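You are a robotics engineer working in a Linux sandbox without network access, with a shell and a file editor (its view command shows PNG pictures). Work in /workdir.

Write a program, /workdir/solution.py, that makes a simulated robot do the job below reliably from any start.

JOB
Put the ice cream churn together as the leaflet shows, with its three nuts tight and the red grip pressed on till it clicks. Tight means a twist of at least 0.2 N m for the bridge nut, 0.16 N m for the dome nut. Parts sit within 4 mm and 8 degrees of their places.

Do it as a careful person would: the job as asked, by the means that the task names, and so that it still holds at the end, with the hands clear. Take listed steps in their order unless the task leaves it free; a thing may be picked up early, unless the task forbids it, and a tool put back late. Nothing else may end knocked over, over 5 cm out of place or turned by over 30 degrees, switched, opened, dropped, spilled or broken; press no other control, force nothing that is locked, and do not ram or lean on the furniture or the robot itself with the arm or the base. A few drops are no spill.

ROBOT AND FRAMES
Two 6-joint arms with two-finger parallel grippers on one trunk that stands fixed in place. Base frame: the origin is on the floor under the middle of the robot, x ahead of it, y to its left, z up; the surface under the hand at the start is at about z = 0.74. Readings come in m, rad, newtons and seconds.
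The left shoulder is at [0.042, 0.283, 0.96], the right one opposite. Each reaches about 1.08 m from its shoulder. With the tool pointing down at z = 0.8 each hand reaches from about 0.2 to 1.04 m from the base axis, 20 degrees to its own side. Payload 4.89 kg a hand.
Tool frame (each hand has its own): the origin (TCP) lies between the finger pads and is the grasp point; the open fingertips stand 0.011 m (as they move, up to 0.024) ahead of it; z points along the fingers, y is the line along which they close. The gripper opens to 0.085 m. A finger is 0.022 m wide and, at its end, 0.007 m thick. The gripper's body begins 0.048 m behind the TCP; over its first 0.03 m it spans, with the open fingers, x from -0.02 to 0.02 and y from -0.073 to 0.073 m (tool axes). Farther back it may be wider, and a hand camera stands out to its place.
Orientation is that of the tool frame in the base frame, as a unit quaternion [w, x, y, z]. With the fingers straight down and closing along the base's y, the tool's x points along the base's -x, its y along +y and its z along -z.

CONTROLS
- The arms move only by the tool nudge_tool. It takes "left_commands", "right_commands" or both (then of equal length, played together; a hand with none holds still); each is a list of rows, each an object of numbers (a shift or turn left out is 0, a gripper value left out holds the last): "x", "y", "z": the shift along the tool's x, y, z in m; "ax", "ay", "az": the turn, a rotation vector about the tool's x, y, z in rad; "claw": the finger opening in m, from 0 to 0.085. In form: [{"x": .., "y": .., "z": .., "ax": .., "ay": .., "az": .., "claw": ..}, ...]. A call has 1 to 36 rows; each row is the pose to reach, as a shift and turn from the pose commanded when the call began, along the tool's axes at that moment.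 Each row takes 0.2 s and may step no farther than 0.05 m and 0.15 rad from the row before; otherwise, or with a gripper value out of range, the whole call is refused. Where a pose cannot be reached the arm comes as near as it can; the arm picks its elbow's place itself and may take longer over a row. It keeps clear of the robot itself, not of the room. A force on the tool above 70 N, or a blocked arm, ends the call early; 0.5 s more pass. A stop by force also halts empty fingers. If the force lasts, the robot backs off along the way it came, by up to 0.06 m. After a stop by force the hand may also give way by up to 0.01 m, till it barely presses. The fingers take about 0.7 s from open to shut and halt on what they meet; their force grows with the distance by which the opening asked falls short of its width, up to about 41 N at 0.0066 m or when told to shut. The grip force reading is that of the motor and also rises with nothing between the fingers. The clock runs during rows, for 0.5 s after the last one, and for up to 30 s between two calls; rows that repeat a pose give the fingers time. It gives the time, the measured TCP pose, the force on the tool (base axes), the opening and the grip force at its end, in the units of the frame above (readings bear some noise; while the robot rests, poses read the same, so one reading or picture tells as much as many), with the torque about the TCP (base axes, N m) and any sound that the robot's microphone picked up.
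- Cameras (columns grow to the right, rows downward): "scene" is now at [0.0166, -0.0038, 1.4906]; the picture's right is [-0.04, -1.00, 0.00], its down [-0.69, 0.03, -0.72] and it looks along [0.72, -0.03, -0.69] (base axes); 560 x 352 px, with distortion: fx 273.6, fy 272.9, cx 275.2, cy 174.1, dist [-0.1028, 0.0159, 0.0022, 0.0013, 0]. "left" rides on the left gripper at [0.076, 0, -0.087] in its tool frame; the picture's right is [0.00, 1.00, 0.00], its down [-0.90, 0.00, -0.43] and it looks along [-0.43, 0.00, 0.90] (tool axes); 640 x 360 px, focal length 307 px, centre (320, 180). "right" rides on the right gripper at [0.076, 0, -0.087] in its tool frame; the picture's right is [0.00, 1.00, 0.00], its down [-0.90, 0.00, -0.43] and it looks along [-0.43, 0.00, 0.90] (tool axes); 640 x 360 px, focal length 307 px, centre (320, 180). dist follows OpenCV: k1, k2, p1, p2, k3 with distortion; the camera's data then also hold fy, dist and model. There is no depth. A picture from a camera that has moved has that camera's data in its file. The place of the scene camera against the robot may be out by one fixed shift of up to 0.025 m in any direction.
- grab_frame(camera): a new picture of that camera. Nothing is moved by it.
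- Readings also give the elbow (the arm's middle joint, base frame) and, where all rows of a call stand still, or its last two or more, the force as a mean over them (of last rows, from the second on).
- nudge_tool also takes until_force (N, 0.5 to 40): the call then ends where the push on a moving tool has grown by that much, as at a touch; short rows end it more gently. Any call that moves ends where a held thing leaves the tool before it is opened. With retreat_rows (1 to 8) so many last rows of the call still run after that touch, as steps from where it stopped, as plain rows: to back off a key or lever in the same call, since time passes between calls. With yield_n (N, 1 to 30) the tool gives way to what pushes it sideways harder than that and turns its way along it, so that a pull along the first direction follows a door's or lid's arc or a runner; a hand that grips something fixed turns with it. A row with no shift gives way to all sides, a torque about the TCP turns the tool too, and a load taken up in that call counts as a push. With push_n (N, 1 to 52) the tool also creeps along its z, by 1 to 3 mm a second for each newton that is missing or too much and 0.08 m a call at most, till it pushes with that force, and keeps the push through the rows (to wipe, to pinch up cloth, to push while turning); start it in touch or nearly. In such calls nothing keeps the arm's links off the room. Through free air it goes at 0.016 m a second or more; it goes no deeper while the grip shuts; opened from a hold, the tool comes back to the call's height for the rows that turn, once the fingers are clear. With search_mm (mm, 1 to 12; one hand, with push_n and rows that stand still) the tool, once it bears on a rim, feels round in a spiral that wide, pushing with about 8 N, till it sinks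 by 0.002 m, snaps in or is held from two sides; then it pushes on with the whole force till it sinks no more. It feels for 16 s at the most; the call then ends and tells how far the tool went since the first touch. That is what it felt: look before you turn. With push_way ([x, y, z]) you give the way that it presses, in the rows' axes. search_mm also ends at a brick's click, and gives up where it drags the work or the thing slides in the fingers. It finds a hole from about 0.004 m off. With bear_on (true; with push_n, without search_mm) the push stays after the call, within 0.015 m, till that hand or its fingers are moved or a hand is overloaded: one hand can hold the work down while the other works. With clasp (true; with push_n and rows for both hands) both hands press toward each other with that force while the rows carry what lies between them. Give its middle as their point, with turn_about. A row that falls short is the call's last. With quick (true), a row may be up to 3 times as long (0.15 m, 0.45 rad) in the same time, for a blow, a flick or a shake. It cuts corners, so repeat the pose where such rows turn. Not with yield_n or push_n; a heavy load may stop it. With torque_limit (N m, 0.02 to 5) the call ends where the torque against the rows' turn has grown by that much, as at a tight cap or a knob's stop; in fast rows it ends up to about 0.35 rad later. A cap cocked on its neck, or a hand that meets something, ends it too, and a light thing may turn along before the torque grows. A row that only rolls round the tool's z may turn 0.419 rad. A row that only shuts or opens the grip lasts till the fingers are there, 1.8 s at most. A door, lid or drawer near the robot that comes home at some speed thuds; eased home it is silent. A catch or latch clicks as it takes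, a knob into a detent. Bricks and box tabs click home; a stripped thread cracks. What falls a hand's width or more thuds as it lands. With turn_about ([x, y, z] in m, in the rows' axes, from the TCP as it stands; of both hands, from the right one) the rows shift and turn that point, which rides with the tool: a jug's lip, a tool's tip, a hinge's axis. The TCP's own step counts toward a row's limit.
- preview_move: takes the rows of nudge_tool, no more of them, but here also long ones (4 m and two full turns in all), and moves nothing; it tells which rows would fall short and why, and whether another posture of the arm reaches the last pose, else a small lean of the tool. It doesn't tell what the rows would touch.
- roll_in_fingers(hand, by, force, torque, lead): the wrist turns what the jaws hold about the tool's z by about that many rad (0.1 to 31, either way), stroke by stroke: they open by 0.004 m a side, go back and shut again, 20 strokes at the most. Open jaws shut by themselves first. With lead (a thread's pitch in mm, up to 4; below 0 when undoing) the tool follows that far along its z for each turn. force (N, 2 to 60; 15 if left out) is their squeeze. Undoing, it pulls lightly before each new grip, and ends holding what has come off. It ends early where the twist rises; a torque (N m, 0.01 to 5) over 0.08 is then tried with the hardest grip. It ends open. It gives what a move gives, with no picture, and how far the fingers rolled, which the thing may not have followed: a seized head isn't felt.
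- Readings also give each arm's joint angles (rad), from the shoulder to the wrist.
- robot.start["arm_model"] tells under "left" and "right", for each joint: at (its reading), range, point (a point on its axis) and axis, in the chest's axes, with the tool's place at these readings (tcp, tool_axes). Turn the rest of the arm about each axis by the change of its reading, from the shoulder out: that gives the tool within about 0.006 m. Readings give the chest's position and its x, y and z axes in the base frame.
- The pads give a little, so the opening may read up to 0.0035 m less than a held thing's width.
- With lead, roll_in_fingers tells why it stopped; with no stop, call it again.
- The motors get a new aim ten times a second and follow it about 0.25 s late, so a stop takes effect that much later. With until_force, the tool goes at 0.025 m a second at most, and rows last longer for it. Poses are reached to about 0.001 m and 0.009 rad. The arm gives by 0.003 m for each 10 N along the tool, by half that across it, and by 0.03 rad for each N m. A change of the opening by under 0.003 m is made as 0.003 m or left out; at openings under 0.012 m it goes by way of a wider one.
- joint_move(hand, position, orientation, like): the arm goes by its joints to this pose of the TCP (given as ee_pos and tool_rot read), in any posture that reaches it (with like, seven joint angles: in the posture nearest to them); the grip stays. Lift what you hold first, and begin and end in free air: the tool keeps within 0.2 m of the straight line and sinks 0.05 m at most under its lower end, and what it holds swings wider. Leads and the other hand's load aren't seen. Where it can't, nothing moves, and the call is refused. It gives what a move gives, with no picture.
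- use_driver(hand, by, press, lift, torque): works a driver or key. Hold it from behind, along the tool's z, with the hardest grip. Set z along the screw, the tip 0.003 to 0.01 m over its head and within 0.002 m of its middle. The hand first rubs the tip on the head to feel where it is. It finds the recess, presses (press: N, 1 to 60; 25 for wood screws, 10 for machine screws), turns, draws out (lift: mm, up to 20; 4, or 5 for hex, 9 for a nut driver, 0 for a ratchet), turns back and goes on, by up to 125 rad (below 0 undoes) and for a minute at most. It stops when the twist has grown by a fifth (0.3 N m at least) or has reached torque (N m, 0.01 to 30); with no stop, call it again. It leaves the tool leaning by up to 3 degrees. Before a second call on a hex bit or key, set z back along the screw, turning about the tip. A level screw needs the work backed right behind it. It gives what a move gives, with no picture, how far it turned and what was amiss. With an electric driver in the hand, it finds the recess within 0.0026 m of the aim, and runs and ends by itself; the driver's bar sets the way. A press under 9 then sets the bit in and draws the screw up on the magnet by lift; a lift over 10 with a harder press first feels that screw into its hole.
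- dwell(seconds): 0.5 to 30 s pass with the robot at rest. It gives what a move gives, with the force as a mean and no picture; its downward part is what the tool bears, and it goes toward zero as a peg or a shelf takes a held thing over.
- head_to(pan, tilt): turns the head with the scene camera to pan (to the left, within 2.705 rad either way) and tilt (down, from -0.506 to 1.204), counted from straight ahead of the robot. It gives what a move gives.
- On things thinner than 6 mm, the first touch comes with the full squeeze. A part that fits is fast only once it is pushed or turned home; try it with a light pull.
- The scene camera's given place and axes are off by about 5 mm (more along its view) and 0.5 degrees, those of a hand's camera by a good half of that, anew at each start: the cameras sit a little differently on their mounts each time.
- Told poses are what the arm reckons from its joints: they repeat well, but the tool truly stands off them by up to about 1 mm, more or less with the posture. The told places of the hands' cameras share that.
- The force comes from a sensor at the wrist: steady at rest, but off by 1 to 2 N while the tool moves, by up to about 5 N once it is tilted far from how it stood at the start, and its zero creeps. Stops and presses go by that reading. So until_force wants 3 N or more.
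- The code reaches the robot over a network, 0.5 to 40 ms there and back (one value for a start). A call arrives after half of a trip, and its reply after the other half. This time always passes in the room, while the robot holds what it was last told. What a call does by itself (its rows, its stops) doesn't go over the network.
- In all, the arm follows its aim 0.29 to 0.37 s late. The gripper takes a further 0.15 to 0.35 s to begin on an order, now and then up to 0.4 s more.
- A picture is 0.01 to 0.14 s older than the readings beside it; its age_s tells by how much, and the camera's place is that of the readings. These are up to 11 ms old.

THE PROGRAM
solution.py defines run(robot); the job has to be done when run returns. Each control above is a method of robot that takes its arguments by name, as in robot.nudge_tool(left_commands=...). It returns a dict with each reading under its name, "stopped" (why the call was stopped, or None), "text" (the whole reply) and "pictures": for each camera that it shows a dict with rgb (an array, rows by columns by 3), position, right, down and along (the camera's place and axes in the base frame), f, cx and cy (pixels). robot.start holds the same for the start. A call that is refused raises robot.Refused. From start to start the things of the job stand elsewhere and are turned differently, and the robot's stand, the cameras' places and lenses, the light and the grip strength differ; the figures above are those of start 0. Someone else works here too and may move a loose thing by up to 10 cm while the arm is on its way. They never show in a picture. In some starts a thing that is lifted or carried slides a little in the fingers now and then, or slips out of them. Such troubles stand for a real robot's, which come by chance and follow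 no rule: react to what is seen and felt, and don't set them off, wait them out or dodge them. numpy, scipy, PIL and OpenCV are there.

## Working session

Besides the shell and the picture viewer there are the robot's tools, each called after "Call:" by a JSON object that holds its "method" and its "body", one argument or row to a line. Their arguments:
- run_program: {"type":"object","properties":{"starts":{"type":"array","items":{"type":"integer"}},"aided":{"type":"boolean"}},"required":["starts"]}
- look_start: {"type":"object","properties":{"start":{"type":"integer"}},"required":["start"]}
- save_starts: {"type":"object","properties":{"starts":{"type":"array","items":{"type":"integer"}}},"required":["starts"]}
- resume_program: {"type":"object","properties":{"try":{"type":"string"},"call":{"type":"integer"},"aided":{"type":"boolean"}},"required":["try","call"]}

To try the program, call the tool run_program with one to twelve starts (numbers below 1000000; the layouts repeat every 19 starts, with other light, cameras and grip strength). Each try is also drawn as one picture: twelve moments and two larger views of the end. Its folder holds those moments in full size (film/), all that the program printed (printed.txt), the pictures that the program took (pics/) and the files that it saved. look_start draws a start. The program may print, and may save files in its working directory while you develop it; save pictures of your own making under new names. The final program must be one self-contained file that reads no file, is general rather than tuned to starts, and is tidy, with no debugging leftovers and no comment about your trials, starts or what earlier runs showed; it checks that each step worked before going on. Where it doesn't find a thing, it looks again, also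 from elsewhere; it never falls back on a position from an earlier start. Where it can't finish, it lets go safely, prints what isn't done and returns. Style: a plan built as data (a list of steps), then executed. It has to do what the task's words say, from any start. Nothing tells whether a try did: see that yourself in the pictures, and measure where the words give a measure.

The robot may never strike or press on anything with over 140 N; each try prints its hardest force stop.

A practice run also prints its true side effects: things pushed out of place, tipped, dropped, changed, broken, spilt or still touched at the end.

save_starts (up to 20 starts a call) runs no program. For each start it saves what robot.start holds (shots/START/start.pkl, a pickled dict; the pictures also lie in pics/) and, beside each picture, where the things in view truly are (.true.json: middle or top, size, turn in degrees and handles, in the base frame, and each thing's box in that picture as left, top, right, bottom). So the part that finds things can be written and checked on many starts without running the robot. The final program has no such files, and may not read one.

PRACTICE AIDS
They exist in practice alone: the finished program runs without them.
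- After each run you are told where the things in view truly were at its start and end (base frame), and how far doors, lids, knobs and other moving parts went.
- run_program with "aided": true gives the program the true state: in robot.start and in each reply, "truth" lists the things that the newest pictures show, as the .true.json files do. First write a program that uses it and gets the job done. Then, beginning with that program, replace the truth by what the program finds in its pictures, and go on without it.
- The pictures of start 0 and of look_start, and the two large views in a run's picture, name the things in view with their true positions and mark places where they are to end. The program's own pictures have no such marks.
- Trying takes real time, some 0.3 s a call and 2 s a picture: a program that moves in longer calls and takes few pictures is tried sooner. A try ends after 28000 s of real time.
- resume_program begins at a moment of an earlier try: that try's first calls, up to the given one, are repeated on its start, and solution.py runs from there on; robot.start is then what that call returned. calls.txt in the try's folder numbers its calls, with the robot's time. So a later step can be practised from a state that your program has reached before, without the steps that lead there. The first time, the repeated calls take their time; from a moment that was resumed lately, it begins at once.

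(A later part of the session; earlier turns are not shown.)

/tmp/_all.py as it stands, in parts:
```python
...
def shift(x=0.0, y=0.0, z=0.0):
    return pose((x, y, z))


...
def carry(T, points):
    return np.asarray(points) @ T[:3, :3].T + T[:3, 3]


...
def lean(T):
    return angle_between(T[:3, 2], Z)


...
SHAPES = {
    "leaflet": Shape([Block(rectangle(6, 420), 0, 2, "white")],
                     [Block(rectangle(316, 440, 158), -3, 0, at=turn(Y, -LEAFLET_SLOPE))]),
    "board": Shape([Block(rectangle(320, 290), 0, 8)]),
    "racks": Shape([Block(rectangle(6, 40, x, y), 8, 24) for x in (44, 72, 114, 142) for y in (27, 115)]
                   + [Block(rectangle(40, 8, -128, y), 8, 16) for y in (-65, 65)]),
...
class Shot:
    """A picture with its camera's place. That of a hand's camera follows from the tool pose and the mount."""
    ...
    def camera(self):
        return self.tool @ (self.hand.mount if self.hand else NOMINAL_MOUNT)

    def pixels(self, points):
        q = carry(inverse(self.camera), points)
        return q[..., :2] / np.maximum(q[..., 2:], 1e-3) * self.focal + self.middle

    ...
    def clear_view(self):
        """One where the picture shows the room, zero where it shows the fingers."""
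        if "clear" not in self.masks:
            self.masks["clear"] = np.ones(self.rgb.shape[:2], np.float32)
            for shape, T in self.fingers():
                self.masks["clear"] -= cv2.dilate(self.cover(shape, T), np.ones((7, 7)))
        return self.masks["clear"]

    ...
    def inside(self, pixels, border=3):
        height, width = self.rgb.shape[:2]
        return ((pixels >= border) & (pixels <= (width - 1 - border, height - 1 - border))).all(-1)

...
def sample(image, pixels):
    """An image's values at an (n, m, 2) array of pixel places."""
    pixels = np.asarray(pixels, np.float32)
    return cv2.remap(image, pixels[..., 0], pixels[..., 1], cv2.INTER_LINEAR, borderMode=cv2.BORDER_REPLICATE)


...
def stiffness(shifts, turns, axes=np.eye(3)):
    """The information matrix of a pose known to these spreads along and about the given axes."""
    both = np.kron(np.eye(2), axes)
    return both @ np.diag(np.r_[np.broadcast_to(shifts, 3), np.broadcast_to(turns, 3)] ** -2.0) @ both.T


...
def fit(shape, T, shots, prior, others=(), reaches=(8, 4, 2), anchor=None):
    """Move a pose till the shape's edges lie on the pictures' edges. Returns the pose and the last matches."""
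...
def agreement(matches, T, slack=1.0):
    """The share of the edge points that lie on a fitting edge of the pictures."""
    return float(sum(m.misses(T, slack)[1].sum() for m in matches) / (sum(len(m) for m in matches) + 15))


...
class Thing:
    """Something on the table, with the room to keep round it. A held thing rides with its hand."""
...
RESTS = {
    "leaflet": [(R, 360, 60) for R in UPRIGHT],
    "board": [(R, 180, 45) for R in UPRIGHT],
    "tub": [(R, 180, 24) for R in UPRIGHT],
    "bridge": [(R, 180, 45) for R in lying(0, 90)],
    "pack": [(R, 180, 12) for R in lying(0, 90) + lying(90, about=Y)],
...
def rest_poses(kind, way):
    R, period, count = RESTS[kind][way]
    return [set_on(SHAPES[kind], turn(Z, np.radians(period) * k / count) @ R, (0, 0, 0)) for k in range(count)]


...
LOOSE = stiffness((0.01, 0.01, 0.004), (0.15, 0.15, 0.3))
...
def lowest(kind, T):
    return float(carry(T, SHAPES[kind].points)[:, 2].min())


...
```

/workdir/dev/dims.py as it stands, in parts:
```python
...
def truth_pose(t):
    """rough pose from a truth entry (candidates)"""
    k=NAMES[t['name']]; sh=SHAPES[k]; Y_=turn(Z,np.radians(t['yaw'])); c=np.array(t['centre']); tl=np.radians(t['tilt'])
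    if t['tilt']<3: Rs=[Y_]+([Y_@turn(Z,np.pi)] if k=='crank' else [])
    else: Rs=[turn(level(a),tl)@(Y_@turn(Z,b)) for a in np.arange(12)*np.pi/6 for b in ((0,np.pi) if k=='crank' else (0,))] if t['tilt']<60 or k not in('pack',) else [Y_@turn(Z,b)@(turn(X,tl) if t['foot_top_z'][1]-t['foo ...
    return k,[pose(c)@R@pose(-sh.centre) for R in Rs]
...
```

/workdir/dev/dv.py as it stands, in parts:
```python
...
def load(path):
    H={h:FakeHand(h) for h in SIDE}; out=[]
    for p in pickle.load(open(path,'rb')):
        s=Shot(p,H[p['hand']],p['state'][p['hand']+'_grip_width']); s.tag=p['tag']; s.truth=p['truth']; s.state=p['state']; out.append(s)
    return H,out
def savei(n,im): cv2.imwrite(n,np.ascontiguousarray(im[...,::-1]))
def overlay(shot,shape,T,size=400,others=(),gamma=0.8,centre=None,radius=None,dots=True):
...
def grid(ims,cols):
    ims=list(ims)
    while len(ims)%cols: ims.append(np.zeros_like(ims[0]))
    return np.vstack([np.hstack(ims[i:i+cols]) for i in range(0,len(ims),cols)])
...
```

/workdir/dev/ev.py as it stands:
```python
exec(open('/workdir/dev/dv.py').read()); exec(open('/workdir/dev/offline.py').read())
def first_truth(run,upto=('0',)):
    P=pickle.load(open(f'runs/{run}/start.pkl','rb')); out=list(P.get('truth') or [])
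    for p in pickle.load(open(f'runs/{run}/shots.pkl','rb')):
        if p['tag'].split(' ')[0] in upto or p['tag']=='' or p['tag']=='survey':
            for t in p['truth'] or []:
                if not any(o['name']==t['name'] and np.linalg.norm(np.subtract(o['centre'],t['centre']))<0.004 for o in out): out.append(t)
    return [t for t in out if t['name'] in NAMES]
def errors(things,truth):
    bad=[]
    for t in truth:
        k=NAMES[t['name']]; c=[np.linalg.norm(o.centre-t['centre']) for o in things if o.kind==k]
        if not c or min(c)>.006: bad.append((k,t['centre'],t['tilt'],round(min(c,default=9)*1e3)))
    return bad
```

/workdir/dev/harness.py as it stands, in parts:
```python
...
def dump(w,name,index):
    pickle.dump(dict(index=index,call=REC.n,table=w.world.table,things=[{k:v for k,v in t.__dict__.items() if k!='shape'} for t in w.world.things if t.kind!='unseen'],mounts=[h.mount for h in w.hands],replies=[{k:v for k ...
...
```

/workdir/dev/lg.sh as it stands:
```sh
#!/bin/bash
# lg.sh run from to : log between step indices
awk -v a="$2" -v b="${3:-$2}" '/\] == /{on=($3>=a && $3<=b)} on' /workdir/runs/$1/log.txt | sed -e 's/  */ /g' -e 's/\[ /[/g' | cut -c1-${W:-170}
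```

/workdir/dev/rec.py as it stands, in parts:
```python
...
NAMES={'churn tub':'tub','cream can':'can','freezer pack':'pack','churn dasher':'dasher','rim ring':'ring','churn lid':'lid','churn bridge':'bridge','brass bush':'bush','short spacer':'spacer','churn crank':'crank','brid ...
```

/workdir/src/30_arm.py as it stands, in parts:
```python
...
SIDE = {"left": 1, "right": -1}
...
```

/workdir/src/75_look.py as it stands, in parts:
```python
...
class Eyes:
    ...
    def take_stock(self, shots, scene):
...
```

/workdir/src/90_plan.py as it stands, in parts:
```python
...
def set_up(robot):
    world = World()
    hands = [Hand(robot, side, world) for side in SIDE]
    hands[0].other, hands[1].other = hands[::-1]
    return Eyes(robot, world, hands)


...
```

```bash
cd /workdir; cat dev/dims.py | head -120
```

```text
exec(open('/workdir/dev/dv.py').read())
from scipy.spatial import cKDTree
import scipy.sparse as sp, scipy.sparse.linalg as spl
def jac(make,dims):
    base=make(**dims); D=[]
    for k in dims:
        d=dict(dims); d[k]+=1e-4; s=make(**d)
        assert len(s.samples)==len(base.samples),k
        D.append((s.samples[:,0]-base.samples[:,0])/1e-4)
    return base,np.stack(D,-1),cKDTree(base.samples[:,0])
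def solve(models,items,reaches=(8,5,3,2,2,2),dim_sd=2.0,shot_sd=(0.0004,0.0015),verbose=True,free_mount=True):
    """models: kind->[make,dims]; items: [kind,T,shots,prior,others]"""
    hands=list({id(s.hand):s.hand for it in items for s in it[2]}.values()); shots=list({id(s):s for it in items for s in it[2]}.values())
    for s in shots:
        if not hasattr(s,'tool0'): s.tool0=s.tool.copy()
    for k,m in models.items():
        m[1]={n:v+0.0013*(i+1)/7 for i,(n,v) in enumerate(m[1].items())}
    d0={k:dict(m[1]) for k,m in models.items()}; anchors=[it[1] for it in items]
    off={}; N=0
    for k,m in models.items(): off[k]=N; N+=len(m[1])
    for x in items+hands+shots: off[id(x)]=N; N+=6
    for reach in reaches:
      for rep in range(2):
        J={k:jac(*m) for k,m in models.items()}
        H=np.zeros((N,N)); g=np.zeros(N); res=[]
        def prior(o,P,d): H[o:o+len(d),o:o+len(d)]+=P; g[o:o+len(d)]+=P@d
        for k,m in models.items(): prior(off[k],np.eye(len(m[1]))/dim_sd**2,np.array([d0[k][n]-v for n,v in m[1].items()]))
        for h in hands: prior(off[id(h)],stiffness(0.003,0.006) if free_mount else stiffness(1e-6,1e-6),step_between(h.mount,NOMINAL_MOUNT)*free_mount)
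        for s in shots: prior(off[id(s)],stiffness(*shot_sd),step_between(s.tool,s.tool0))
        for it,A in zip(items,anchors):
            k,T,ss,P=it[:4]; shape,D,tree=J[k] if k in J else (SHAPES[k],None,None); prior(off[id(it)],P,step_between(T,A))
            for s in ss:
                m=Match(s,shape,T,reach,s.fingers()+(it[4] if len(it)>4 else []),spacing=2.0)
                if len(m)<6: continue
                a,b,t=m.equations(T,reach*(0.7,0.45)[rep]); w=carry(T,m.points); f=(2.0 if len(m)>200 else 1.3); a,b,t=a*f,b*f,t*f
                c=-np.hstack([a[:,:3],np.cross(w-s.tool[:3,3],a[:,:3])])
                idx=np.r_[off[id(it)]+np.arange(6),off[id(s.hand)]+np.arange(6),off[id(s)]+np.arange(6)]; R=np.hstack([a,b,c])
                if D is not None:
                    e=np.einsum('ni,nik->nk',a[:,:3]@T[:3,:3],D[tree.query(m.points)[1]]); idx=np.r_[idx,off[k]+np.arange(e.shape[1])]; R=np.hstack([R,e])
                H[np.ix_(idx,idx)]+=R.T@R; g[idx]+=R.T@t; res.append(m.misses(T,1.0)[1].mean())
        for s in shots:
            if s.opening<0.084: continue
            shape,D,tree=J['pads'] if 'pads' in J else (finger_shape(85),None,None)
            m=Match(s,shape,s.tool,min(reach,2),spacing=3.0)
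            a,b,t=m.equations(s.tool,1.0); idx=off[id(s.hand)]+np.arange(6); R=b
            if D is not None:
                e=np.einsum('ni,nik->nk',a[:,:3]@s.tool[:3,:3],D[tree.query(m.points)[1]]); idx=np.r_[idx,off['pads']+np.arange(e.shape[1])]; R=np.hstack([R,e])
            H[np.ix_(idx,idx)]+=R.T@R; g[idx]+=R.T@t
        d=np.linalg.solve(H,g)
        for k,m in models.items(): m[1]={n:v+d[off[k]+i] for i,(n,v) in enumerate(m[1].items())}
        for it in items: it[1]=nudged(it[1],d[off[id(it)]:][:6])
        for h in hands: h.mount=nudged(h.mount,d[off[id(h)]:][:6])
        for s in shots: s.tool=nudged(s.tool,d[off[id(s)]:][:6])
    sd=np.sqrt(np.diag(np.linalg.inv(H)))
    if verbose:
        for k,m in models.items(): print(k,' '.join('%s=%.2f(%.2f)'%(n,v,sd[off[k]+i]) for i,(n,v) in enumerate(m[1].items())))
        for h in hands: print(h.side,step_between(NOMINAL_MOUNT,h.mount)*1e3,sd[off[id(h)]:][:6]*1e3)
        print('shot rms',np.std([step_between(s.tool0,s.tool) for s in shots],0)*1e3,'agree',np.mean(res))
def truth_of(shots,name):
    return [t for s in shots for t in s.truth or [] if t['name']==name]

def pads_shape(w=22,t0=1.3,t1=7.5,tip=10.8,ln=37.5,face=42.6):
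    _, _, inner, outer, knuckle = finger_joints(0.085)
    pads, links = [], []
    for at in (np.eye(4), turn(Z, np.pi)):
        pads += [Block(rectangle(w, t0, 0, face + t0/2), tip - ln, tip, at=at),Block(rectangle(w, t1-t0, 0, face + (t0+t1)/2), tip - ln, tip, at=at)]
        links.append(Block(rectangle(12, 6, 0, 42.6 + 10), 10.8 - 45, 10.8 - 5, at=at))
        for a, b, width in ((inner, outer, 26), (outer, knuckle, 26), (inner, (12.7, -79), 38)):
            start, run = np.array([0, *a]), np.array([0, *b]) - (0, *a)
            links.append(Block(rectangle(width, 11), -5, np.linalg.norm(run) + 5, at=at @ frame(start * MM, run, X)))
    return Shape(pads, links)
def rough_mount(shots,shape):
    h=shots[0].hand
    for span,blur in ((12,2.0),(3,0.7)):
        g=np.linspace(-span,span,13)*MM; steps=np.stack(np.meshgrid(g,g,g),-1).reshape(-1,3)
        P=np.array([pose(d) for d in steps]); sc=0
        for s in shots: sc=sc+Match(s,shape,s.tool,1,spacing=4).scan(s.tool@P,blur)
        h.mount=moved(h.mount,-steps[sc.argmax()])
def truth_pose(t):
    """rough pose from a truth entry (candidates)"""
    k=NAMES[t['name']]; sh=SHAPES[k]; Y_=turn(Z,np.radians(t['yaw'])); c=np.array(t['centre']); tl=np.radians(t['tilt'])
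    if t['tilt']<3: Rs=[Y_]+([Y_@turn(Z,np.pi)] if k=='crank' else [])
    else: Rs=[turn(level(a),tl)@(Y_@turn(Z,b)) for a in np.arange(12)*np.pi/6 for b in ((0,np.pi) if k=='crank' else (0,))] if t['tilt']<60 or k not in('pack',) else [Y_@turn(Z,b)@(turn(X,tl) if t['foot_top_z'][1]-t['foot_top_z'][0]<0.03 else turn(Y,tl)) for b in (0,np.pi/2)]
    return k,[pose(c)@R@pose(-sh.centre) for R in Rs]
def survey_data(st,run=None):
    f=glob.glob(f'/workdir/runs/0*_start{st}/start.pkl')[0][:-9]
    H,S=load(f+'shots.pkl'); TT=truths(S); P=pickle.load(open(f+'start.pkl','rb'))
    for t in P['truth']:
        if not any(o['name']==t['name'] and np.linalg.norm(np.subtract(o['centre'],t['centre']))<0.004 for o in TT): TT.append(t)
    try: M,poses=pickle.load(open(f+'cal.pkl','rb'))
    except FileNotFoundError:
        for h in H.values():
            ss=[s for s in S if s.hand is h]
            if ss: rough_mount(ss,finger_shape(85))
        t=[t for t in TT if t['name']=='churn tub'][0]
        it=['tub',truth_pose(t)[1][0],S,stiffness((.001,.001,.0002),(.0003,.0003,.01))]
        solve({},[it],reaches=(6,3,2),verbose=False)
        for s in S: s.tool=s.tool0
        M={k:h.mount for k,h in H.items()}; poses=[]
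        for t in TT:
            if t['name'] in NAMES:
                k,Ts=truth_pose(t); r=[fit(SHAPES[k],T,S,stiffness(.001,.02 if t['tilt']<3 else .2),reaches=(2,)) for T in Ts]
                poses.append((k,max(r,key=lambda x:agreement(x[1],x[0]))[0],t))
        pickle.dump((M,poses),open(f+'cal.pkl','wb'))
    for k,h in H.items(): h.mount=M[k]
    return H,S,poses,P
def run_data(run,index):
    H,S=load(f'/workdir/runs/{run}/shots.pkl'); d=pickle.load(open(f'/workdir/runs/{run}/state{index}.pkl','rb'))
    for h,m in zip(SIDE,d['mounts']): H[h].mount=m
    return H,S,d
def thing_at(d,kind,near=None):
    c=[T for k,T,_,_ in d['things'] if k==kind]
    return c[0] if near is None else min(c,key=lambda T:np.linalg.norm(carry(T,SHAPES[kind].centre)-near))
```

```bash
cd /workdir; cat > dev/sv.py <<'E'
exec(open('/workdir/dev/ev.py').read())
RUNS=['008_start%d'%i for i in range(19,29)]+['014_start%d'%i for i in (29,30,31,32,33)]
def survey_of(run):
    P=pickle.load(open(f'/workdir/runs/{run}/start.pkl','rb'))
    class R: start=P
    w=set_up(R); H={h.side:h for h in w.hands}
    S=[Shot(p,H[p['hand']],p['state'][p['hand']+'_grip_width']) for p in pickle.load(open(f'/workdir/runs/{run}/shots.pkl','rb')) if run.startswith('008') or p['tag'].split()[0]=='0']
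    return w,S[:9],Shot(P['pictures']['scene'])
def cached(run):
    w,S,sc=survey_of(run); d=pickle.load(open(f'/tmp/sv_{run}.pkl','rb')); w.world.table=d['table']
    w.world.things=[Thing(k,T) for k,T in d['things']]
    for h,m in zip(w.hands,d['mounts']): h.mount=m
    return w,S,d['truth']
if __name__=='__main__' and sys.argv[1:2]==['go']:
  for run in sys.argv[2:] or RUNS:
    t=time.time(); w,S,sc=survey_of(run); L=[]
    log=lambda *a: L.append('%s %.2f'%a[1:3])
    miss=w.take_stock(S,sc); tr=first_truth(run)
    print(run,round(time.time()-t),'missing',miss,errors(w.world.things,tr),len(tr),' '.join(L[-9:]),flush=True)
    pickle.dump(dict(table=w.world.table,things=[(t.kind,t.T) for t in w.world.things],mounts=[h.mount for h in w.hands],truth=tr),open(f'/tmp/sv_{run}.pkl','wb'))
E
(OMP_NUM_THREADS=1 nohup python3 dev/sv.py go > /tmp/sv.txt 2>&1 &) ; sleep 1; echo ok
```

```text
ok
```

Call:
{"method": "resume_program", "body": {
  "try": "014_start38",
  "call": 769,
  "aided": true
}}

```text
start 38: the program ran to its end; ended at 2231 s after 143 calls; force stops 0; side effects: none; picture: runs/015_start38/film.png
truly, at the start (base frame, m): churn tub middle [0.895, 0.034, 0.82], turned -13.0 degrees; cream can middle [0.861, 0.227, 0.798], turned -90.0 degrees; freezer pack middle [0.946, 0.465, 0.787], turned 88.0 degrees; freezer pack middle [0.934, 0.292, 0.787], turned -96.0 degrees; freezer pack middle [0.797, 0.545, 0.749], turned -2.0 degrees; freezer pack middle [0.816, 0.342, 0.795], turned -90.0 degrees; churn dasher middle [0.918, -0.284, 0.836], turned -84.0 degrees; rim ring middle [0.741, 0.229, 0.754], turned -90.0 degrees; churn lid middle [0.726, 0.377, 0.76], turned -90.0 degrees; churn bridge middle [0.633, 0.317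, 0.761], turned -90.0 degrees; brass bush middle [0.674, -0.292, 0.758], turned -37.0 degrees; short spacer middle [0.815, -0.339, 0.754], turned 29.0 degrees; churn crank middle [0.856, -0.424, 0.764], turned -160.0 degrees; bridge nut middle [0.717, -0.193, 0.757], turned -54.0 degrees; bridge nut middle [0.612, -0.241, 0.749], turned -76.0 degrees; dome nut middle [0.87, -0.174, 0.758], turned -123.0 degrees
truly, at the end (base frame, m): churn tub middle [0.698, 0.065, 0.82], turned -12.0 degrees; cream can middle [0.699, 0.067, 0.804], turned -106.0 degrees; freezer pack middle [0.749, 0.098, 0.801], turned 123.0 degrees; freezer pack middle [0.73, 0.015, 0.801], turned -148.0 degrees; freezer pack middle [0.666, 0.116, 0.801], turned -147.0 degrees; freezer pack middle [0.649, 0.032, 0.801], turned 122.0 degrees; rim ring middle [0.699, 0.067, 0.851], turned -74.0 degrees; churn lid middle [0.699, 0.066, 0.865], turned -112.0 degrees; churn bridge middle [0.698, 0.066, 0.885], turned 167.0 degrees; brass bush middle [0.698, 0.065, 0.892], turned 67.0 degrees; short spacer middle [0.698, 0.065, 0.908], turned 61.0 degrees; churn crank middle [0.694, 0.038, 0.93], turned -99.0 degrees; bridge nut middle [0.799, 0.044, 0.899], turned -55.0 degrees; bridge nut middle [0.598, 0.087, 0.899], turned -54.0 degrees; dome nut middle [0.698, 0.064, 0.936], turned -169.0 degrees; crank grip middle [0.689, 0.009, 0.946], turned -148.0 degrees
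Trouble: the grip did not click
Trouble: the grip did not click
Trouble: the grip did not click
Trouble: the grip did not click
FAILED at 22 press the red grip on till it clicks
```

```bash
cd /workdir; W=240 dev/lg.sh 015_start38 18 23; cat /tmp/sv.txt | cut -c1-330
```

```text
[769] == 18 put the dome nut on the shaft real 0 sim 1785
[774] locate dome 0.4 0.44 [0.8695 -0.1736 0.7587] 0 0.7488
[774] move right 0.7 [15, 15]
[776] pregrasp dome 0.4 [0. -0. -0. 1.3 2.6 -0.8]
[779] gripped None 23.9 23.0 [-0.2 0.1 -0. 3.3 1.7 3.5] [-0.1 -0.4 0.8]
[785] hold dome 0.49 [0.1 -0.2 -0.2 -0.6 -6.7 -9.7] first 0.49 old 0.46
[785] seat dasher 0.28 [0.3 -0.1 0.6 8.7 -4.4 -2.2] [0.6992 0.0665 0.7581]
[788] peck row 7 (right): F 10.0 [2.9 2.9 0. 2.1 3.7 -0.5] [0.1 -0.1 1.3]
[789] hold dome 0.43 [0.3 -0.2 0.1 22.6 10. -13.9] first 0.43 old 0.39
[792] peck row 8 (right): F 7.5 [-0.1 0.1 0. 2.9 -5.1 0.3] [-0.3 -0.3 0.6]
[793] hold dome 0.44 [-0.2 -0.1 -0.2 17.1 -92.9 0.9] first 0.44 old 0.38
[798] confirm dome 0.43 [0.8 0.1 0.6 33.4 -19.7 -0. ] 0.9 2.2
[798] == 19 tighten the dome nut real 78 sim 1831
[803] crank 0.55 [0.7 0.1 -0.3 100.8 -43.2 10.3]
[803] steady 0.0 left [0.1686 0.8495 -0.5 ]
[806] forked None 0.008 [0.6 -1.4 -0.1]
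[813] seat dome 0.44 [0.5 -0.5 0.4 -0.3 -0.1 -0. ] [0.6993 0.0649 0.9328]
[816] rolled {'t': 1921.2, 'fingers rolled': 13.998, 'strokes': 6} [-0.9 0.7 -1.7 1.3 -6.8 -1436.3] [-0.2 0.4 -0.1]
[817] rolled {'t': 1984.8, 'fingers rolled': 13.998, 'strokes': 6} [-1.4 1.5 -4.7 -12. -14.6 275.8] [-0.5 0.4 0.6]
[818] rolled {'stopped': 'the twist at the wrist rose to the torque asked for', 't': 2036.0, 'fingers rolled': 10.088, 'strokes': 6} [-1.7 2.1 -5.6 -0.9 -22.6 -746.9] [-0.2 0.2 -0.2]
[826] confirm dome 0.43 [1.6 -0.2 1.4 20. -5.2 0. ] 2.1 1.2
[826] == 20 swing the crank across the bridge real 930 sim 2050
[830] crank 0.48 [0.5 -0.4 -1.7 8.8 -17.1 23.9]
[834] forked None 0.008 [0.1 -0.8 0. ]
[844] crank 0.48 [-0.8 1. -0.6 12.8 -11.1 63. ]
[844] == 21 put the red grip on the crank's pin real 981 sim 2084
[848] locate grip 0.57 0.59 [0.7533 -0.3307 0.76 ] 88 0.7485
[848] move right 0.7 [43, 45]
[850] pregrasp grip 0.6 [0.2 0.2 -0.3 -8.1 -3.5 -3.8]
[853] gripped None 23.2 23.4 [-0.2 0.3 -0.4 -2.2 0.7 0.2] [-0.8 0.4 -0.8]
[861] hold grip 0.69 [0.4 0.2 1.2 -4.7 91.1 15.5] first 0.69 old 0.54
[861] seat crank 0.43 [-0.1 -0.4 -1.3 6.5 -10.3 6.9] [0.699 0.066 0.9142]
[864] peck None 8.2 [-0.3 -0.5 0. 3.1 -4.2 4.4] [0.3 -0.5 4.6]
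[865] hold grip 0.64 [-0.1 -0. 0.1 2.7 2. -0.4] first 0.64 old 0.61
[871] confirm grip 0.29 [-2.7 -0.9 -5.6 -11.9 50.1 0.1] 5.9 2.9
[871] DOUBT
[871] == 22 press the red grip on till it clicks real 1059 sim 2134
[875] touched row 17 (left): F [0.4 -0.4 -8. 0.5 1.9 1.6] {'stopped': "stopped in row 17 (left hand): the force on the tool changed by as much as was asked; the commanded pose now lies on the row's line, as far along as the tool got", 't': 
[876] pressed 16.666666666666668 [1.2 -0.3 -9.2 -1.6 -5.8 1.6] [-0.3 0.2 15.8] {'t': 2150.8}
[877] TEXT nudge_tool heard: snap ['t', 'heard']
[877] pressed 33.33333333333333 [0.8 -1.7 -10.4 -4.1 -15.5 3.6] [-2. -0.7 33.1] {'t': 2153.4, 'heard': 'snap'}
[878] pressed 50.0 [1.5 -2.1 -10.9 -8.1 -22.7 6. ] [-3.3 -2.4 49.2] {'t': 2156.1}
[882] confirm grip 0.6 [-0.1 -1.2 -0.1 16.4 2.3 -0. ] 1.6 1.0
[882] TROUBLE the grip did not click
[885] touched row 10 (left): F [0.2 0.4 0.1 -2.5 -1.4 -4.7] {'stopped': "stopped in row 10 (left hand): the force on the tool changed by as much as was asked; the commanded pose now lies on the row's line, as far along as the tool got", 't'
[886] pressed 16.666666666666668 [-0.1 -0.4 -0.4 -3. -3.3 -4.7] [-0.6 -1. 16.7] {'t': 2173.9}
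[887] pressed 33.33333333333333 [0.1 -0.8 -0.8 -6.5 -8.6 -0.3] [-1.5 -0.3 31.9] {'t': 2176.6}
[888] pressed 50.0 [0.5 -1. -1.2 -8.5 -16.4 1.6] [-3.3 1.3 50. ] {'t': 2179.2}
[892] confirm grip 0.57 [0.3 -0.9 -0.5 15.7 6.2 -0. ] 1.4 1.0
[892] TROUBLE the grip did not click
[895] touched row 11 (left): F [0.6 -0.4 0.2 -0.5 -1.9 -2.2] {'stopped': "stopped in row 11 (left hand): the force on the tool changed by as much as was asked; the commanded pose now lies on the row's line, as far along as the tool got", 't
[896] pressed 16.666666666666668 [0.2 -0.9 -0.4 -5.9 -6.7 -2.2] [-1.5 -1. 15.8] {'t': 2197.0}
[897] pressed 33.33333333333333 [0.4 -1.3 -0.8 -11.4 -11.5 1.6] [-3.4 -1.3 32.7] {'t': 2199.7}
[898] pressed 50.0 [0.8 -1.7 -1.2 -15.4 -18.7 3.6] [-3.8 -0.7 50.9] {'t': 2202.3}
[902] confirm grip 0.58 [0.1 -1.2 -0.5 18.5 3.5 -0. ] 1.6 1.1
[902] TROUBLE the grip did not click
[905] touched row 10 (left): F [0. -0.3 0. 1.6 5.8 1.6] {'stopped': "stopped in row 10 (left hand): the force on the tool changed by as much as was asked; the commanded pose now lies on the row's line, as far along as the tool got", 't': 22
[906] pressed 16.666666666666668 [0.5 -0.8 -0.5 -3.9 1. 3.6] [-2. -1.3 15.1] {'t': 2220.0}
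[907] pressed 33.33333333333333 [0.8 -1.5 -1. -7.9 -6.2 6. ] [-3.1 0. 33.5] {'t': 2222.6}
[908] pressed 50.0 [0.6 -1.6 -1.3 -12.4 -15.3 6. ] [-3.3 -0.6 51. ] {'t': 2225.3}
[912] confirm grip 0.58 [0.2 -1.2 -0.3 20.7 2.2 -0. ] 1.7 1.2
[912] TROUBLE the grip did not click
[912] {'nudge_tool': (105, 494), 'grab_frame': (35, 22), 'roll_in_fingers': (3, 793)} cpu 14
008_start19 48 missing [] [] 16 can 0.62 dasher 0.44 crank 0.65 grip 0.58 bush 0.43 dome 0.47 spacer 0.60 nut 0.60 nut 0.54
008_start20 45 missing [] [('nut', [0.611, -0.282, 0.753], 90, 7)] 16 can 0.60 dasher 0.44 crank 0.51 grip 0.49 bush 0.46 dome 0.42 spacer 0.51 nut 0.53 nut 0.27
008_start21 49 missing [] [] 17 can 0.61 dasher 0.51 crank 0.64 grip 0.48 bush 0.46 dome 0.48 spacer 0.55 nut 0.54 nut 0.53
008_start22 48 missing [] [] 16 can 0.61 dasher 0.41 crank 0.61 grip 0.53 bush 0.55 dome 0.36 spacer 0.55 nut 0.62 nut 0.57
008_start23 49 missing [] [] 16 can 0.56 dasher 0.45 crank 0.65 grip 0.55 bush 0.53 dome 0.41 spacer 0.59 nut 0.62 nut 0.53
008_start24 50 missing [] [] 16 can 0.61 dasher 0.43 crank 0.52 grip 0.51 bush 0.54 dome 0.40 spacer 0.45 nut 0.55 nut 0.52
008_start25 50 missing [] [] 17 can 0.57 dasher 0.42 crank 0.54 grip 0.50 bush 0.51 dome 0.38 spacer 0.50 nut 0.55 nut 0.53
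008_start26 49 missing [] [] 17 can 0.59 dasher 0.48 crank 0.61 grip 0.56 bush 0.48 dome 0.45 spacer 0.58 nut 0.56 nut 0.56
008_start27 49 missing [] [] 16 can 0.53 dasher 0.34 crank 0.54 grip 0.45 bush 0.40 dome 0.33 spacer 0.42 nut 0.51 nut 0.48
008_start28 51 missing [] [] 16 can 0.59 dasher 0.49 crank 0.62 grip 0.58 bush 0.47 dome 0.45 spacer 0.53 nut 0.56 nut 0.27
014_start29 50 missing [] [] 16 can 0.65 dasher 0.49 crank 0.61 grip 0.55 bush 0.53 dome 0.41 spacer 0.54 nut 0.61 nut 0.28
014_start30 51 missing [] [] 16 can 0.60 dasher 0.46 crank 0.58 grip 0.45 bush 0.48 dome 0.40 spacer 0.56 nut 0.54 nut 0.49
014_start31 48 missing [] [('bush', [0.958, -0.332, 0.752], 90, 148), ('dome', [0.821, -0.386, 0.758], 0, 151)] 16 can 0.64 dasher 0.46 crank 0.56 grip 0.55 bush 0.33 dome 0.27 spacer 0.45 nut 0.57 nut 0.38
014_start32 48 missing [] [('bush', [0.6, -0.219, 0.752], 90, 169), ('dome', [0.747, -0.303, 0.758], 0, 171)] 16 can 0.58 dasher 0.44 crank 0.63 grip 0.49 bush 0.36 dome 0.30 spacer 0.44 nut 0.57 nut 0.55
014_start33 51 missing [] [] 17 can 0.57 dasher 0.43 crank 0.57 grip 0.50 bush 0.41 dome 0.35 spacer 0.52 nut 0.48 nut 0.46
```

View /workdir/runs/015_start38/film.png

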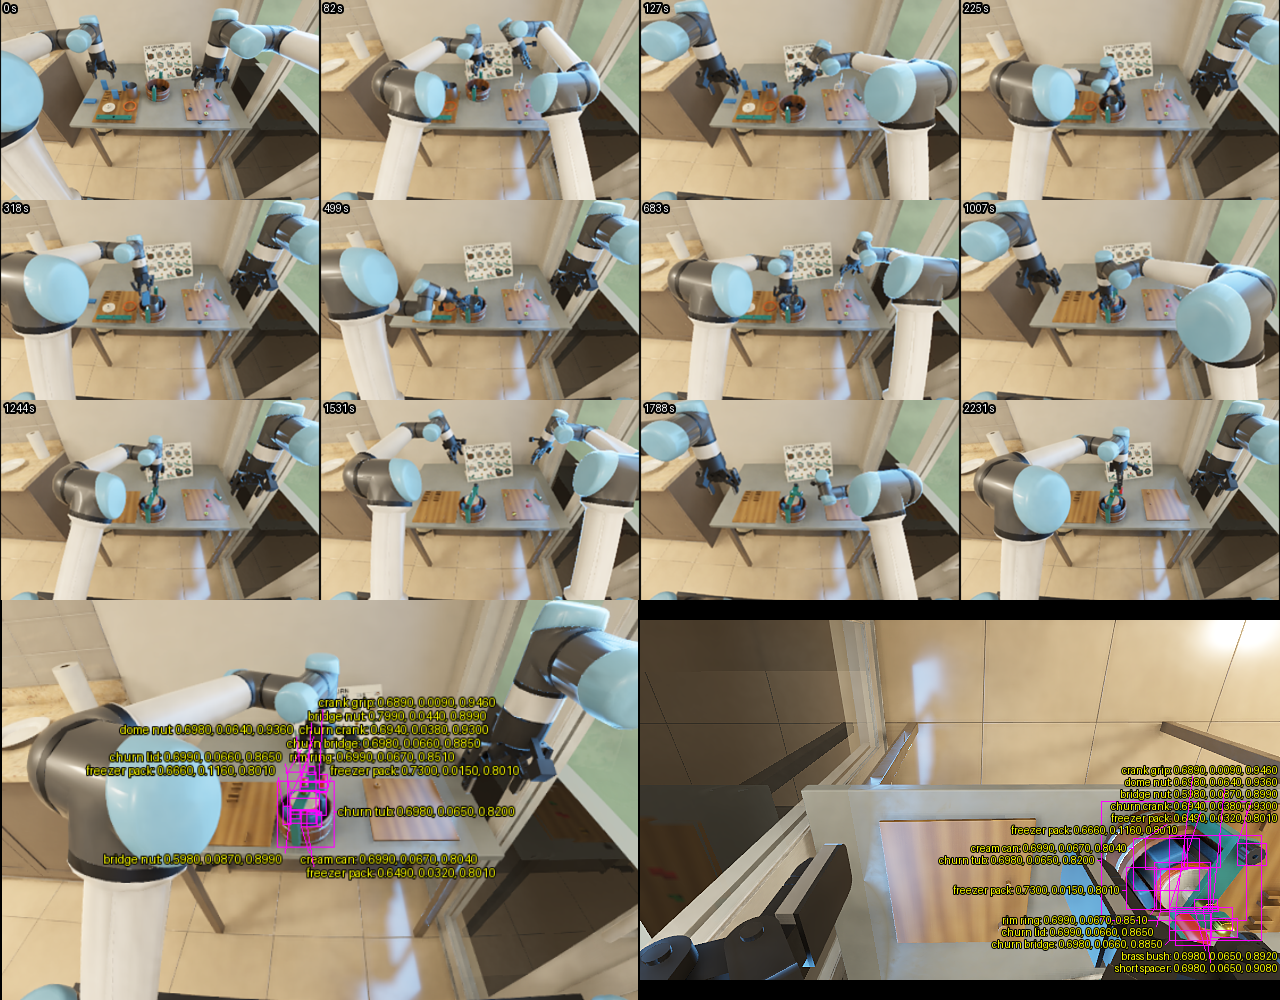

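```bash
cd /workdir; ls -l --time-style=full-iso runs/015_start38 /tmp/sv.txt solution.py | cut -c24-120; head -3 runs/015_start38/calls.txt; tail -3 runs/015_start38/calls.txt | cut -c1-200; uptime
```

```text
t   2062 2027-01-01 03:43:24.933874200 +0000 /tmp/sv.txt
t 114846 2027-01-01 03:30:40.385841953 +0000 solution.py



t    21287 1970-01-01 00:00:00.000000000 +0000 calls.txt
t     4096 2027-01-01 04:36:33.158008674 +0000 film
t  1648854 1970-01-01 00:00:00.000000000 +0000 film.png
t     5269 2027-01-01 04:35:39.934006429 +0000 log.txt
t     4096 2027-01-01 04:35:39.854426602 +0000 pics
t      178 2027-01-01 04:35:39.914922055 +0000 printed.txt
t 24323698 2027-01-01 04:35:39.934006429 +0000 shots.pkl
t   114846 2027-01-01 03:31:48.022754114 +0000 solution.py
t  1979951 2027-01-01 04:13:41.145950805 +0000 start.pkl
t    10513 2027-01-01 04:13:41.149733061 +0000 state18.pkl
t    12341 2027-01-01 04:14:59.418162983 +0000 state19.pkl
t    11481 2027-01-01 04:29:11.208931021 +0000 state20.pkl
t    11487 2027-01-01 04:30:02.541566767 +0000 state21.pkl
t    11629 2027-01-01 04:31:20.128282371 +0000 state22.pkl
1 4.3 s nudge_tool
2 4.3 s grab_frame
3 7.3 s nudge_tool
910 2227.1 s grab_frame
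911 2231.2 s nudge_tool
912 2231.2 s grab_frame
 08:37:51 up 12:47,  0 users,  load average: 0.00, 0.00, 0.00
```

```bash
cd /workdir; grep -h "heard" runs/014*/log.txt | grep TEXT | sed 's/^\[[0-9]*\]//' | cut -c1-90 | sort | uniq -c; sort -k2 -n /tmp/mon.txt | tail -2; cat > /tmp/t.py <<'E'
__name__='x'
exec(open('/workdir/dev/sv.py').read())
ims=[]
for run,kind in (('014_start31','bush'),('014_start32','bush'),('008_start20','nut'),('008_start28','nut'),('014_start29','nut')):
    w,S,tr=cached(run); t=max([t for t in tr if NAMES[t['name']]==kind],key=lambda t:t['tilt']); sh=SHAPES[kind]
    others=[(o.shape,o.T) for o in w.world.things if o.kind not in('bush','dome','nut')]
    best=[]
    t0=time.time()
    for way in range(len(RESTS[kind])):
        for R in rest_poses(kind,way):
            T=shift(t['centre'][0],t['centre'][1],t['foot_top_z'][0])@R
            T,m=fit(sh,T,S,LOOSE,others,(6,3,2)); best.append((agreement(m,T),way,T))
    best.sort(key=first,reverse=True)
    print(run,t,round(time.time()-t0,1),[(round(a,2),wy,round(np.degrees(lean(T)))) for a,wy,T in best[:8]])
    T=best[0][2]; ss=sorted([s for s in S if s.inside(s.pixels(carry(T,sh.centre)),10) and sample(s.clear_view(),s.pixels(carry(T,sh.centre))[None,None])[0,0]>.5],key=lambda s:np.linalg.norm(s.camera[:3,3]-T[:3,3]))
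    row=[]
    for s in ss[:3]: row+=[overlay(s,sh,T,200,dots=False),overlay(s,sh,T,200)]
    ims+=row+[np.zeros((200,200,3),np.uint8)]*(6-len(row))
savei('v/a.png',grid(ims,6))
E
python3 /tmp/t.py
```

```text
      1  TEXT nudge_tool heard: thud ['stopped', 't', 'heard', 'stopped in row 8 (right hand)']
014_start31 {'name': 'brass bush', 'centre': [0.958, -0.332, 0.752], 'size': [0.026, 0.025, 0.02], 'yaw': -87.0, 'tilt': 90, 'foot_top_z': [0.74, 0.765]} 0.9 [(0.32, 3, 87), (0.32, 3, 90), (0.23, 3, 114), (0.23, 2, 39), (0.22, 2, 39), (0.22, 2, 43), (0.22, 2, 42), (0.22, 1, 158)]
014_start32 {'name': 'brass bush', 'centre': [0.6, -0.219, 0.752], 'size': [0.026, 0.025, 0.02], 'yaw': -89.0, 'tilt': 90, 'foot_top_z': [0.735, 0.77]} 0.5 [(0.4, 3, 86), (0.38, 3, 86), (0.27, 3, 107), (0.26, 2, 35), (0.25, 3, 99), (0.25, 3, 80), (0.24, 2, 18), (0.24, 2, 37)]
008_start20 {'name': 'bridge nut', 'centre': [0.611, -0.282, 0.753], 'size': [0.028, 0.028, 0.018], 'yaw': 112.0, 'tilt': 90, 'foot_top_z': [0.735, 0.771]} 0.6 [(0.38, 3, 88), (0.26, 2, 42), (0.26, 2, 17), (0.24, 0, 11), (0.24, 2, 38), (0.24, 2, 26), (0.24, 3, 84), (0.23, 2, 43)]
008_start28 {'name': 'bridge nut', 'centre': [0.631, -0.438, 0.751], 'size': [0.028, 0.028, 0.018], 'yaw': 35.0, 'tilt': 43, 'foot_top_z': [0.732, 0.77]} 0.5 [(0.34, 2, 57), (0.3, 2, 22), (0.26, 0, 6), (0.25, 3, 93), (0.25, 3, 95), (0.24, 2, 57), (0.24, 2, 50), (0.22, 3, 109)]
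014_start29 {'name': 'bridge nut', 'centre': [0.611, -0.314, 0.751], 'size': [0.028, 0.028, 0.018], 'yaw': -142.0, 'tilt': 46, 'foot_top_z': [0.732, 0.771]} 0.4 [(0.33, 2, 33), (0.33, 2, 33), (0.3, 0, 5), (0.29, 2, 55), (0.29, 3, 82), (0.29, 2, 48), (0.29, 2, 19), (0.26, 2, 49)]sort: cannot read: /tmp/mon.txt: No such file or directory
```

View /workdir/v/a.png

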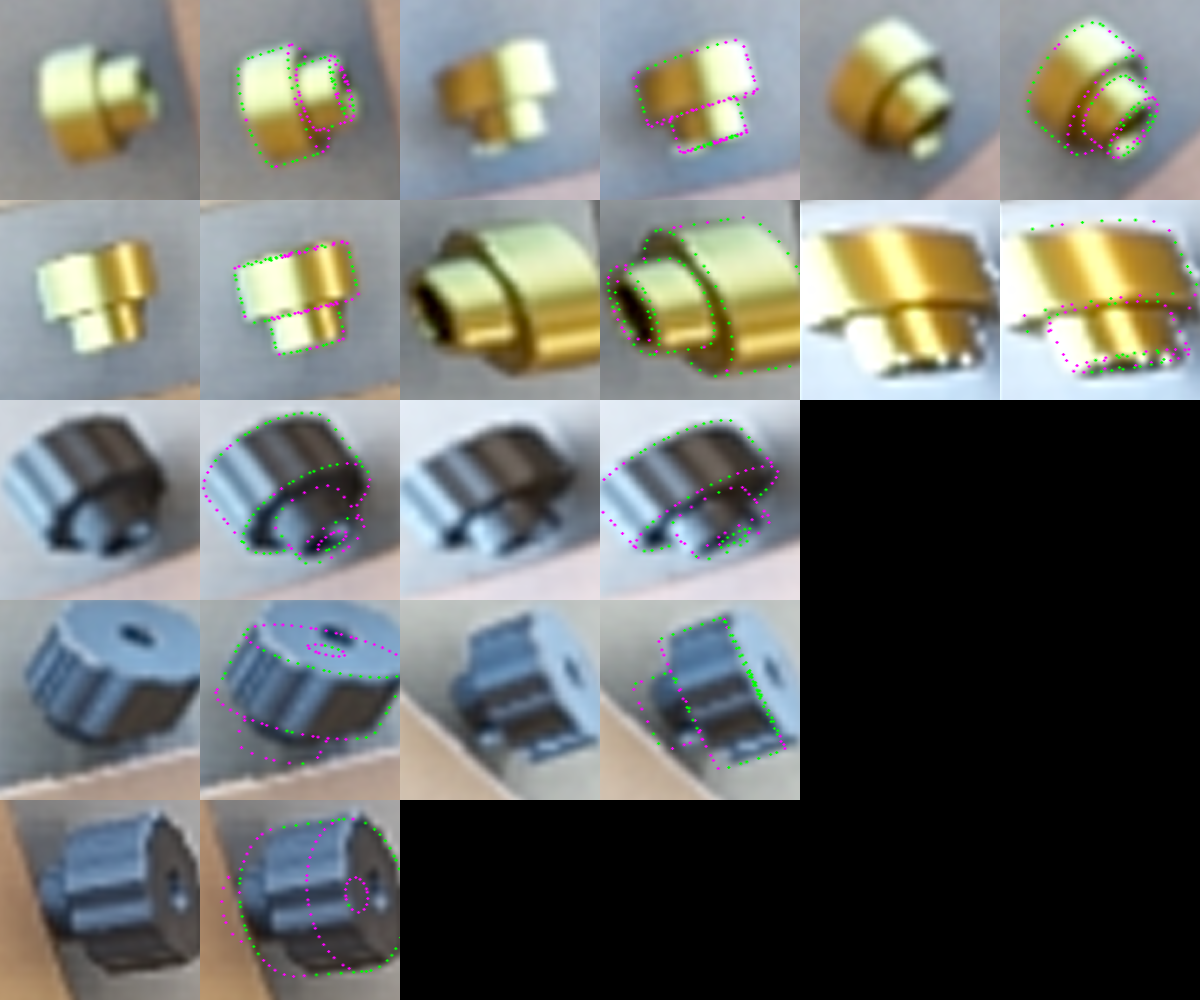

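```bash
cd /workdir; cat > dev/cu.py <<'E'
__name__='x'
exec(open('/workdir/dev/sv.py').read())
def run_shots(run,index):
    H,S=load(f'/workdir/runs/{run}/shots.pkl'); d=pickle.load(open(f'/workdir/runs/{run}/state{index}.pkl','rb'))
    for h,m in zip(SIDE,d['mounts']): H[h].mount=m
    return H,S,d
def loose_items(kinds=('nut','bush','spacer','dome','grip','crank'),runs=('014_start30','014_start31','014_start33','014_start38','015_start38')):
    """close-ups before gripping: [kind,T,shots,truth]"""
    out=[]
    for run in runs:
        H,S,d=run_shots(run,18 if run.startswith('015') else 5)
        for kind in kinds:
            for tag in sorted({s.tag for s in S if s.tag.endswith(' '+kind)}):
                ss=[s for s in S if s.tag==tag][:3]
                if ss[0].opening<.08 or ss[1].opening<.08: continue
                aim=ss[0].camera
                tt=[t for t in ss[0].truth if NAMES.get(t['name'])==kind and np.linalg.norm(ss[0].pixels(np.array(t['centre']))-ss[0].middle)<40 and t['centre'][2]<.8]
                if not tt: continue
                t=tt[0]; sh=SHAPES[kind]
                r=[fit(sh,T,ss,stiffness(.002,.02 if t['tilt']<3 else .2),reaches=(4,2)) for T in truth_pose(t)[1]]
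                T,m=max(r,key=lambda x:agreement(x[1],x[0]))
                out.append([kind,T,ss,t,run])
    return out
E
cat > /tmp/t.py <<'E'
exec(open('/workdir/dev/cu.py').read())
items=loose_items(('nut',))
ims=[]
for k,T,ss,t,run in items:
    print(run,k,t['centre'],t['size'],t['tilt'],carry(T,SHAPES[k].centre),round(lowest(k,T),4),round(np.degrees(lean(T)),1))
for k,T,ss,t,run in items[::2][:4]:
    for s in ss: ims.append(overlay(s,SHAPES[k],T,330,dots=False,gamma=.6))
    ims.append(overlay(ss[-1],SHAPES[k],T,330,gamma=.6))
savei('v/a.png',grid(ims,4))
E
python3 /tmp/t.py
```

```text
014_start30 nut [0.733, -0.423, 0.757] [0.028, 0.028, 0.018] 0 [ 0.734 -0.423  0.757] 0.7478 1.9
014_start30 nut [0.797, -0.347, 0.757] [0.028, 0.028, 0.018] 0 [ 0.796 -0.347  0.757] 0.7481 1.8
014_start31 nut [0.74, -0.347, 0.757] [0.028, 0.028, 0.018] 0 [ 0.739 -0.347  0.757] 0.7478 1.3
014_start31 nut [0.607, -0.356, 0.751] [0.028, 0.028, 0.018] 43 [ 0.606 -0.355  0.751] 0.7396 43.6
014_start33 nut [0.64, -0.235, 0.757] [0.028, 0.028, 0.018] 0 [ 0.639 -0.234  0.756] 0.7472 2.1
014_start33 nut [0.934, -0.416, 0.75] [0.028, 0.028, 0.018] 8 [ 0.933 -0.415  0.749] 0.7387 8.9
014_start38 nut [0.612, -0.241, 0.749] [0.028, 0.028, 0.018] 0 [ 0.612 -0.241  0.749] 0.7398 1.2
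014_start38 nut [0.717, -0.193, 0.757] [0.028, 0.028, 0.018] 0 [ 0.717 -0.192  0.757] 0.7477 1.1
```

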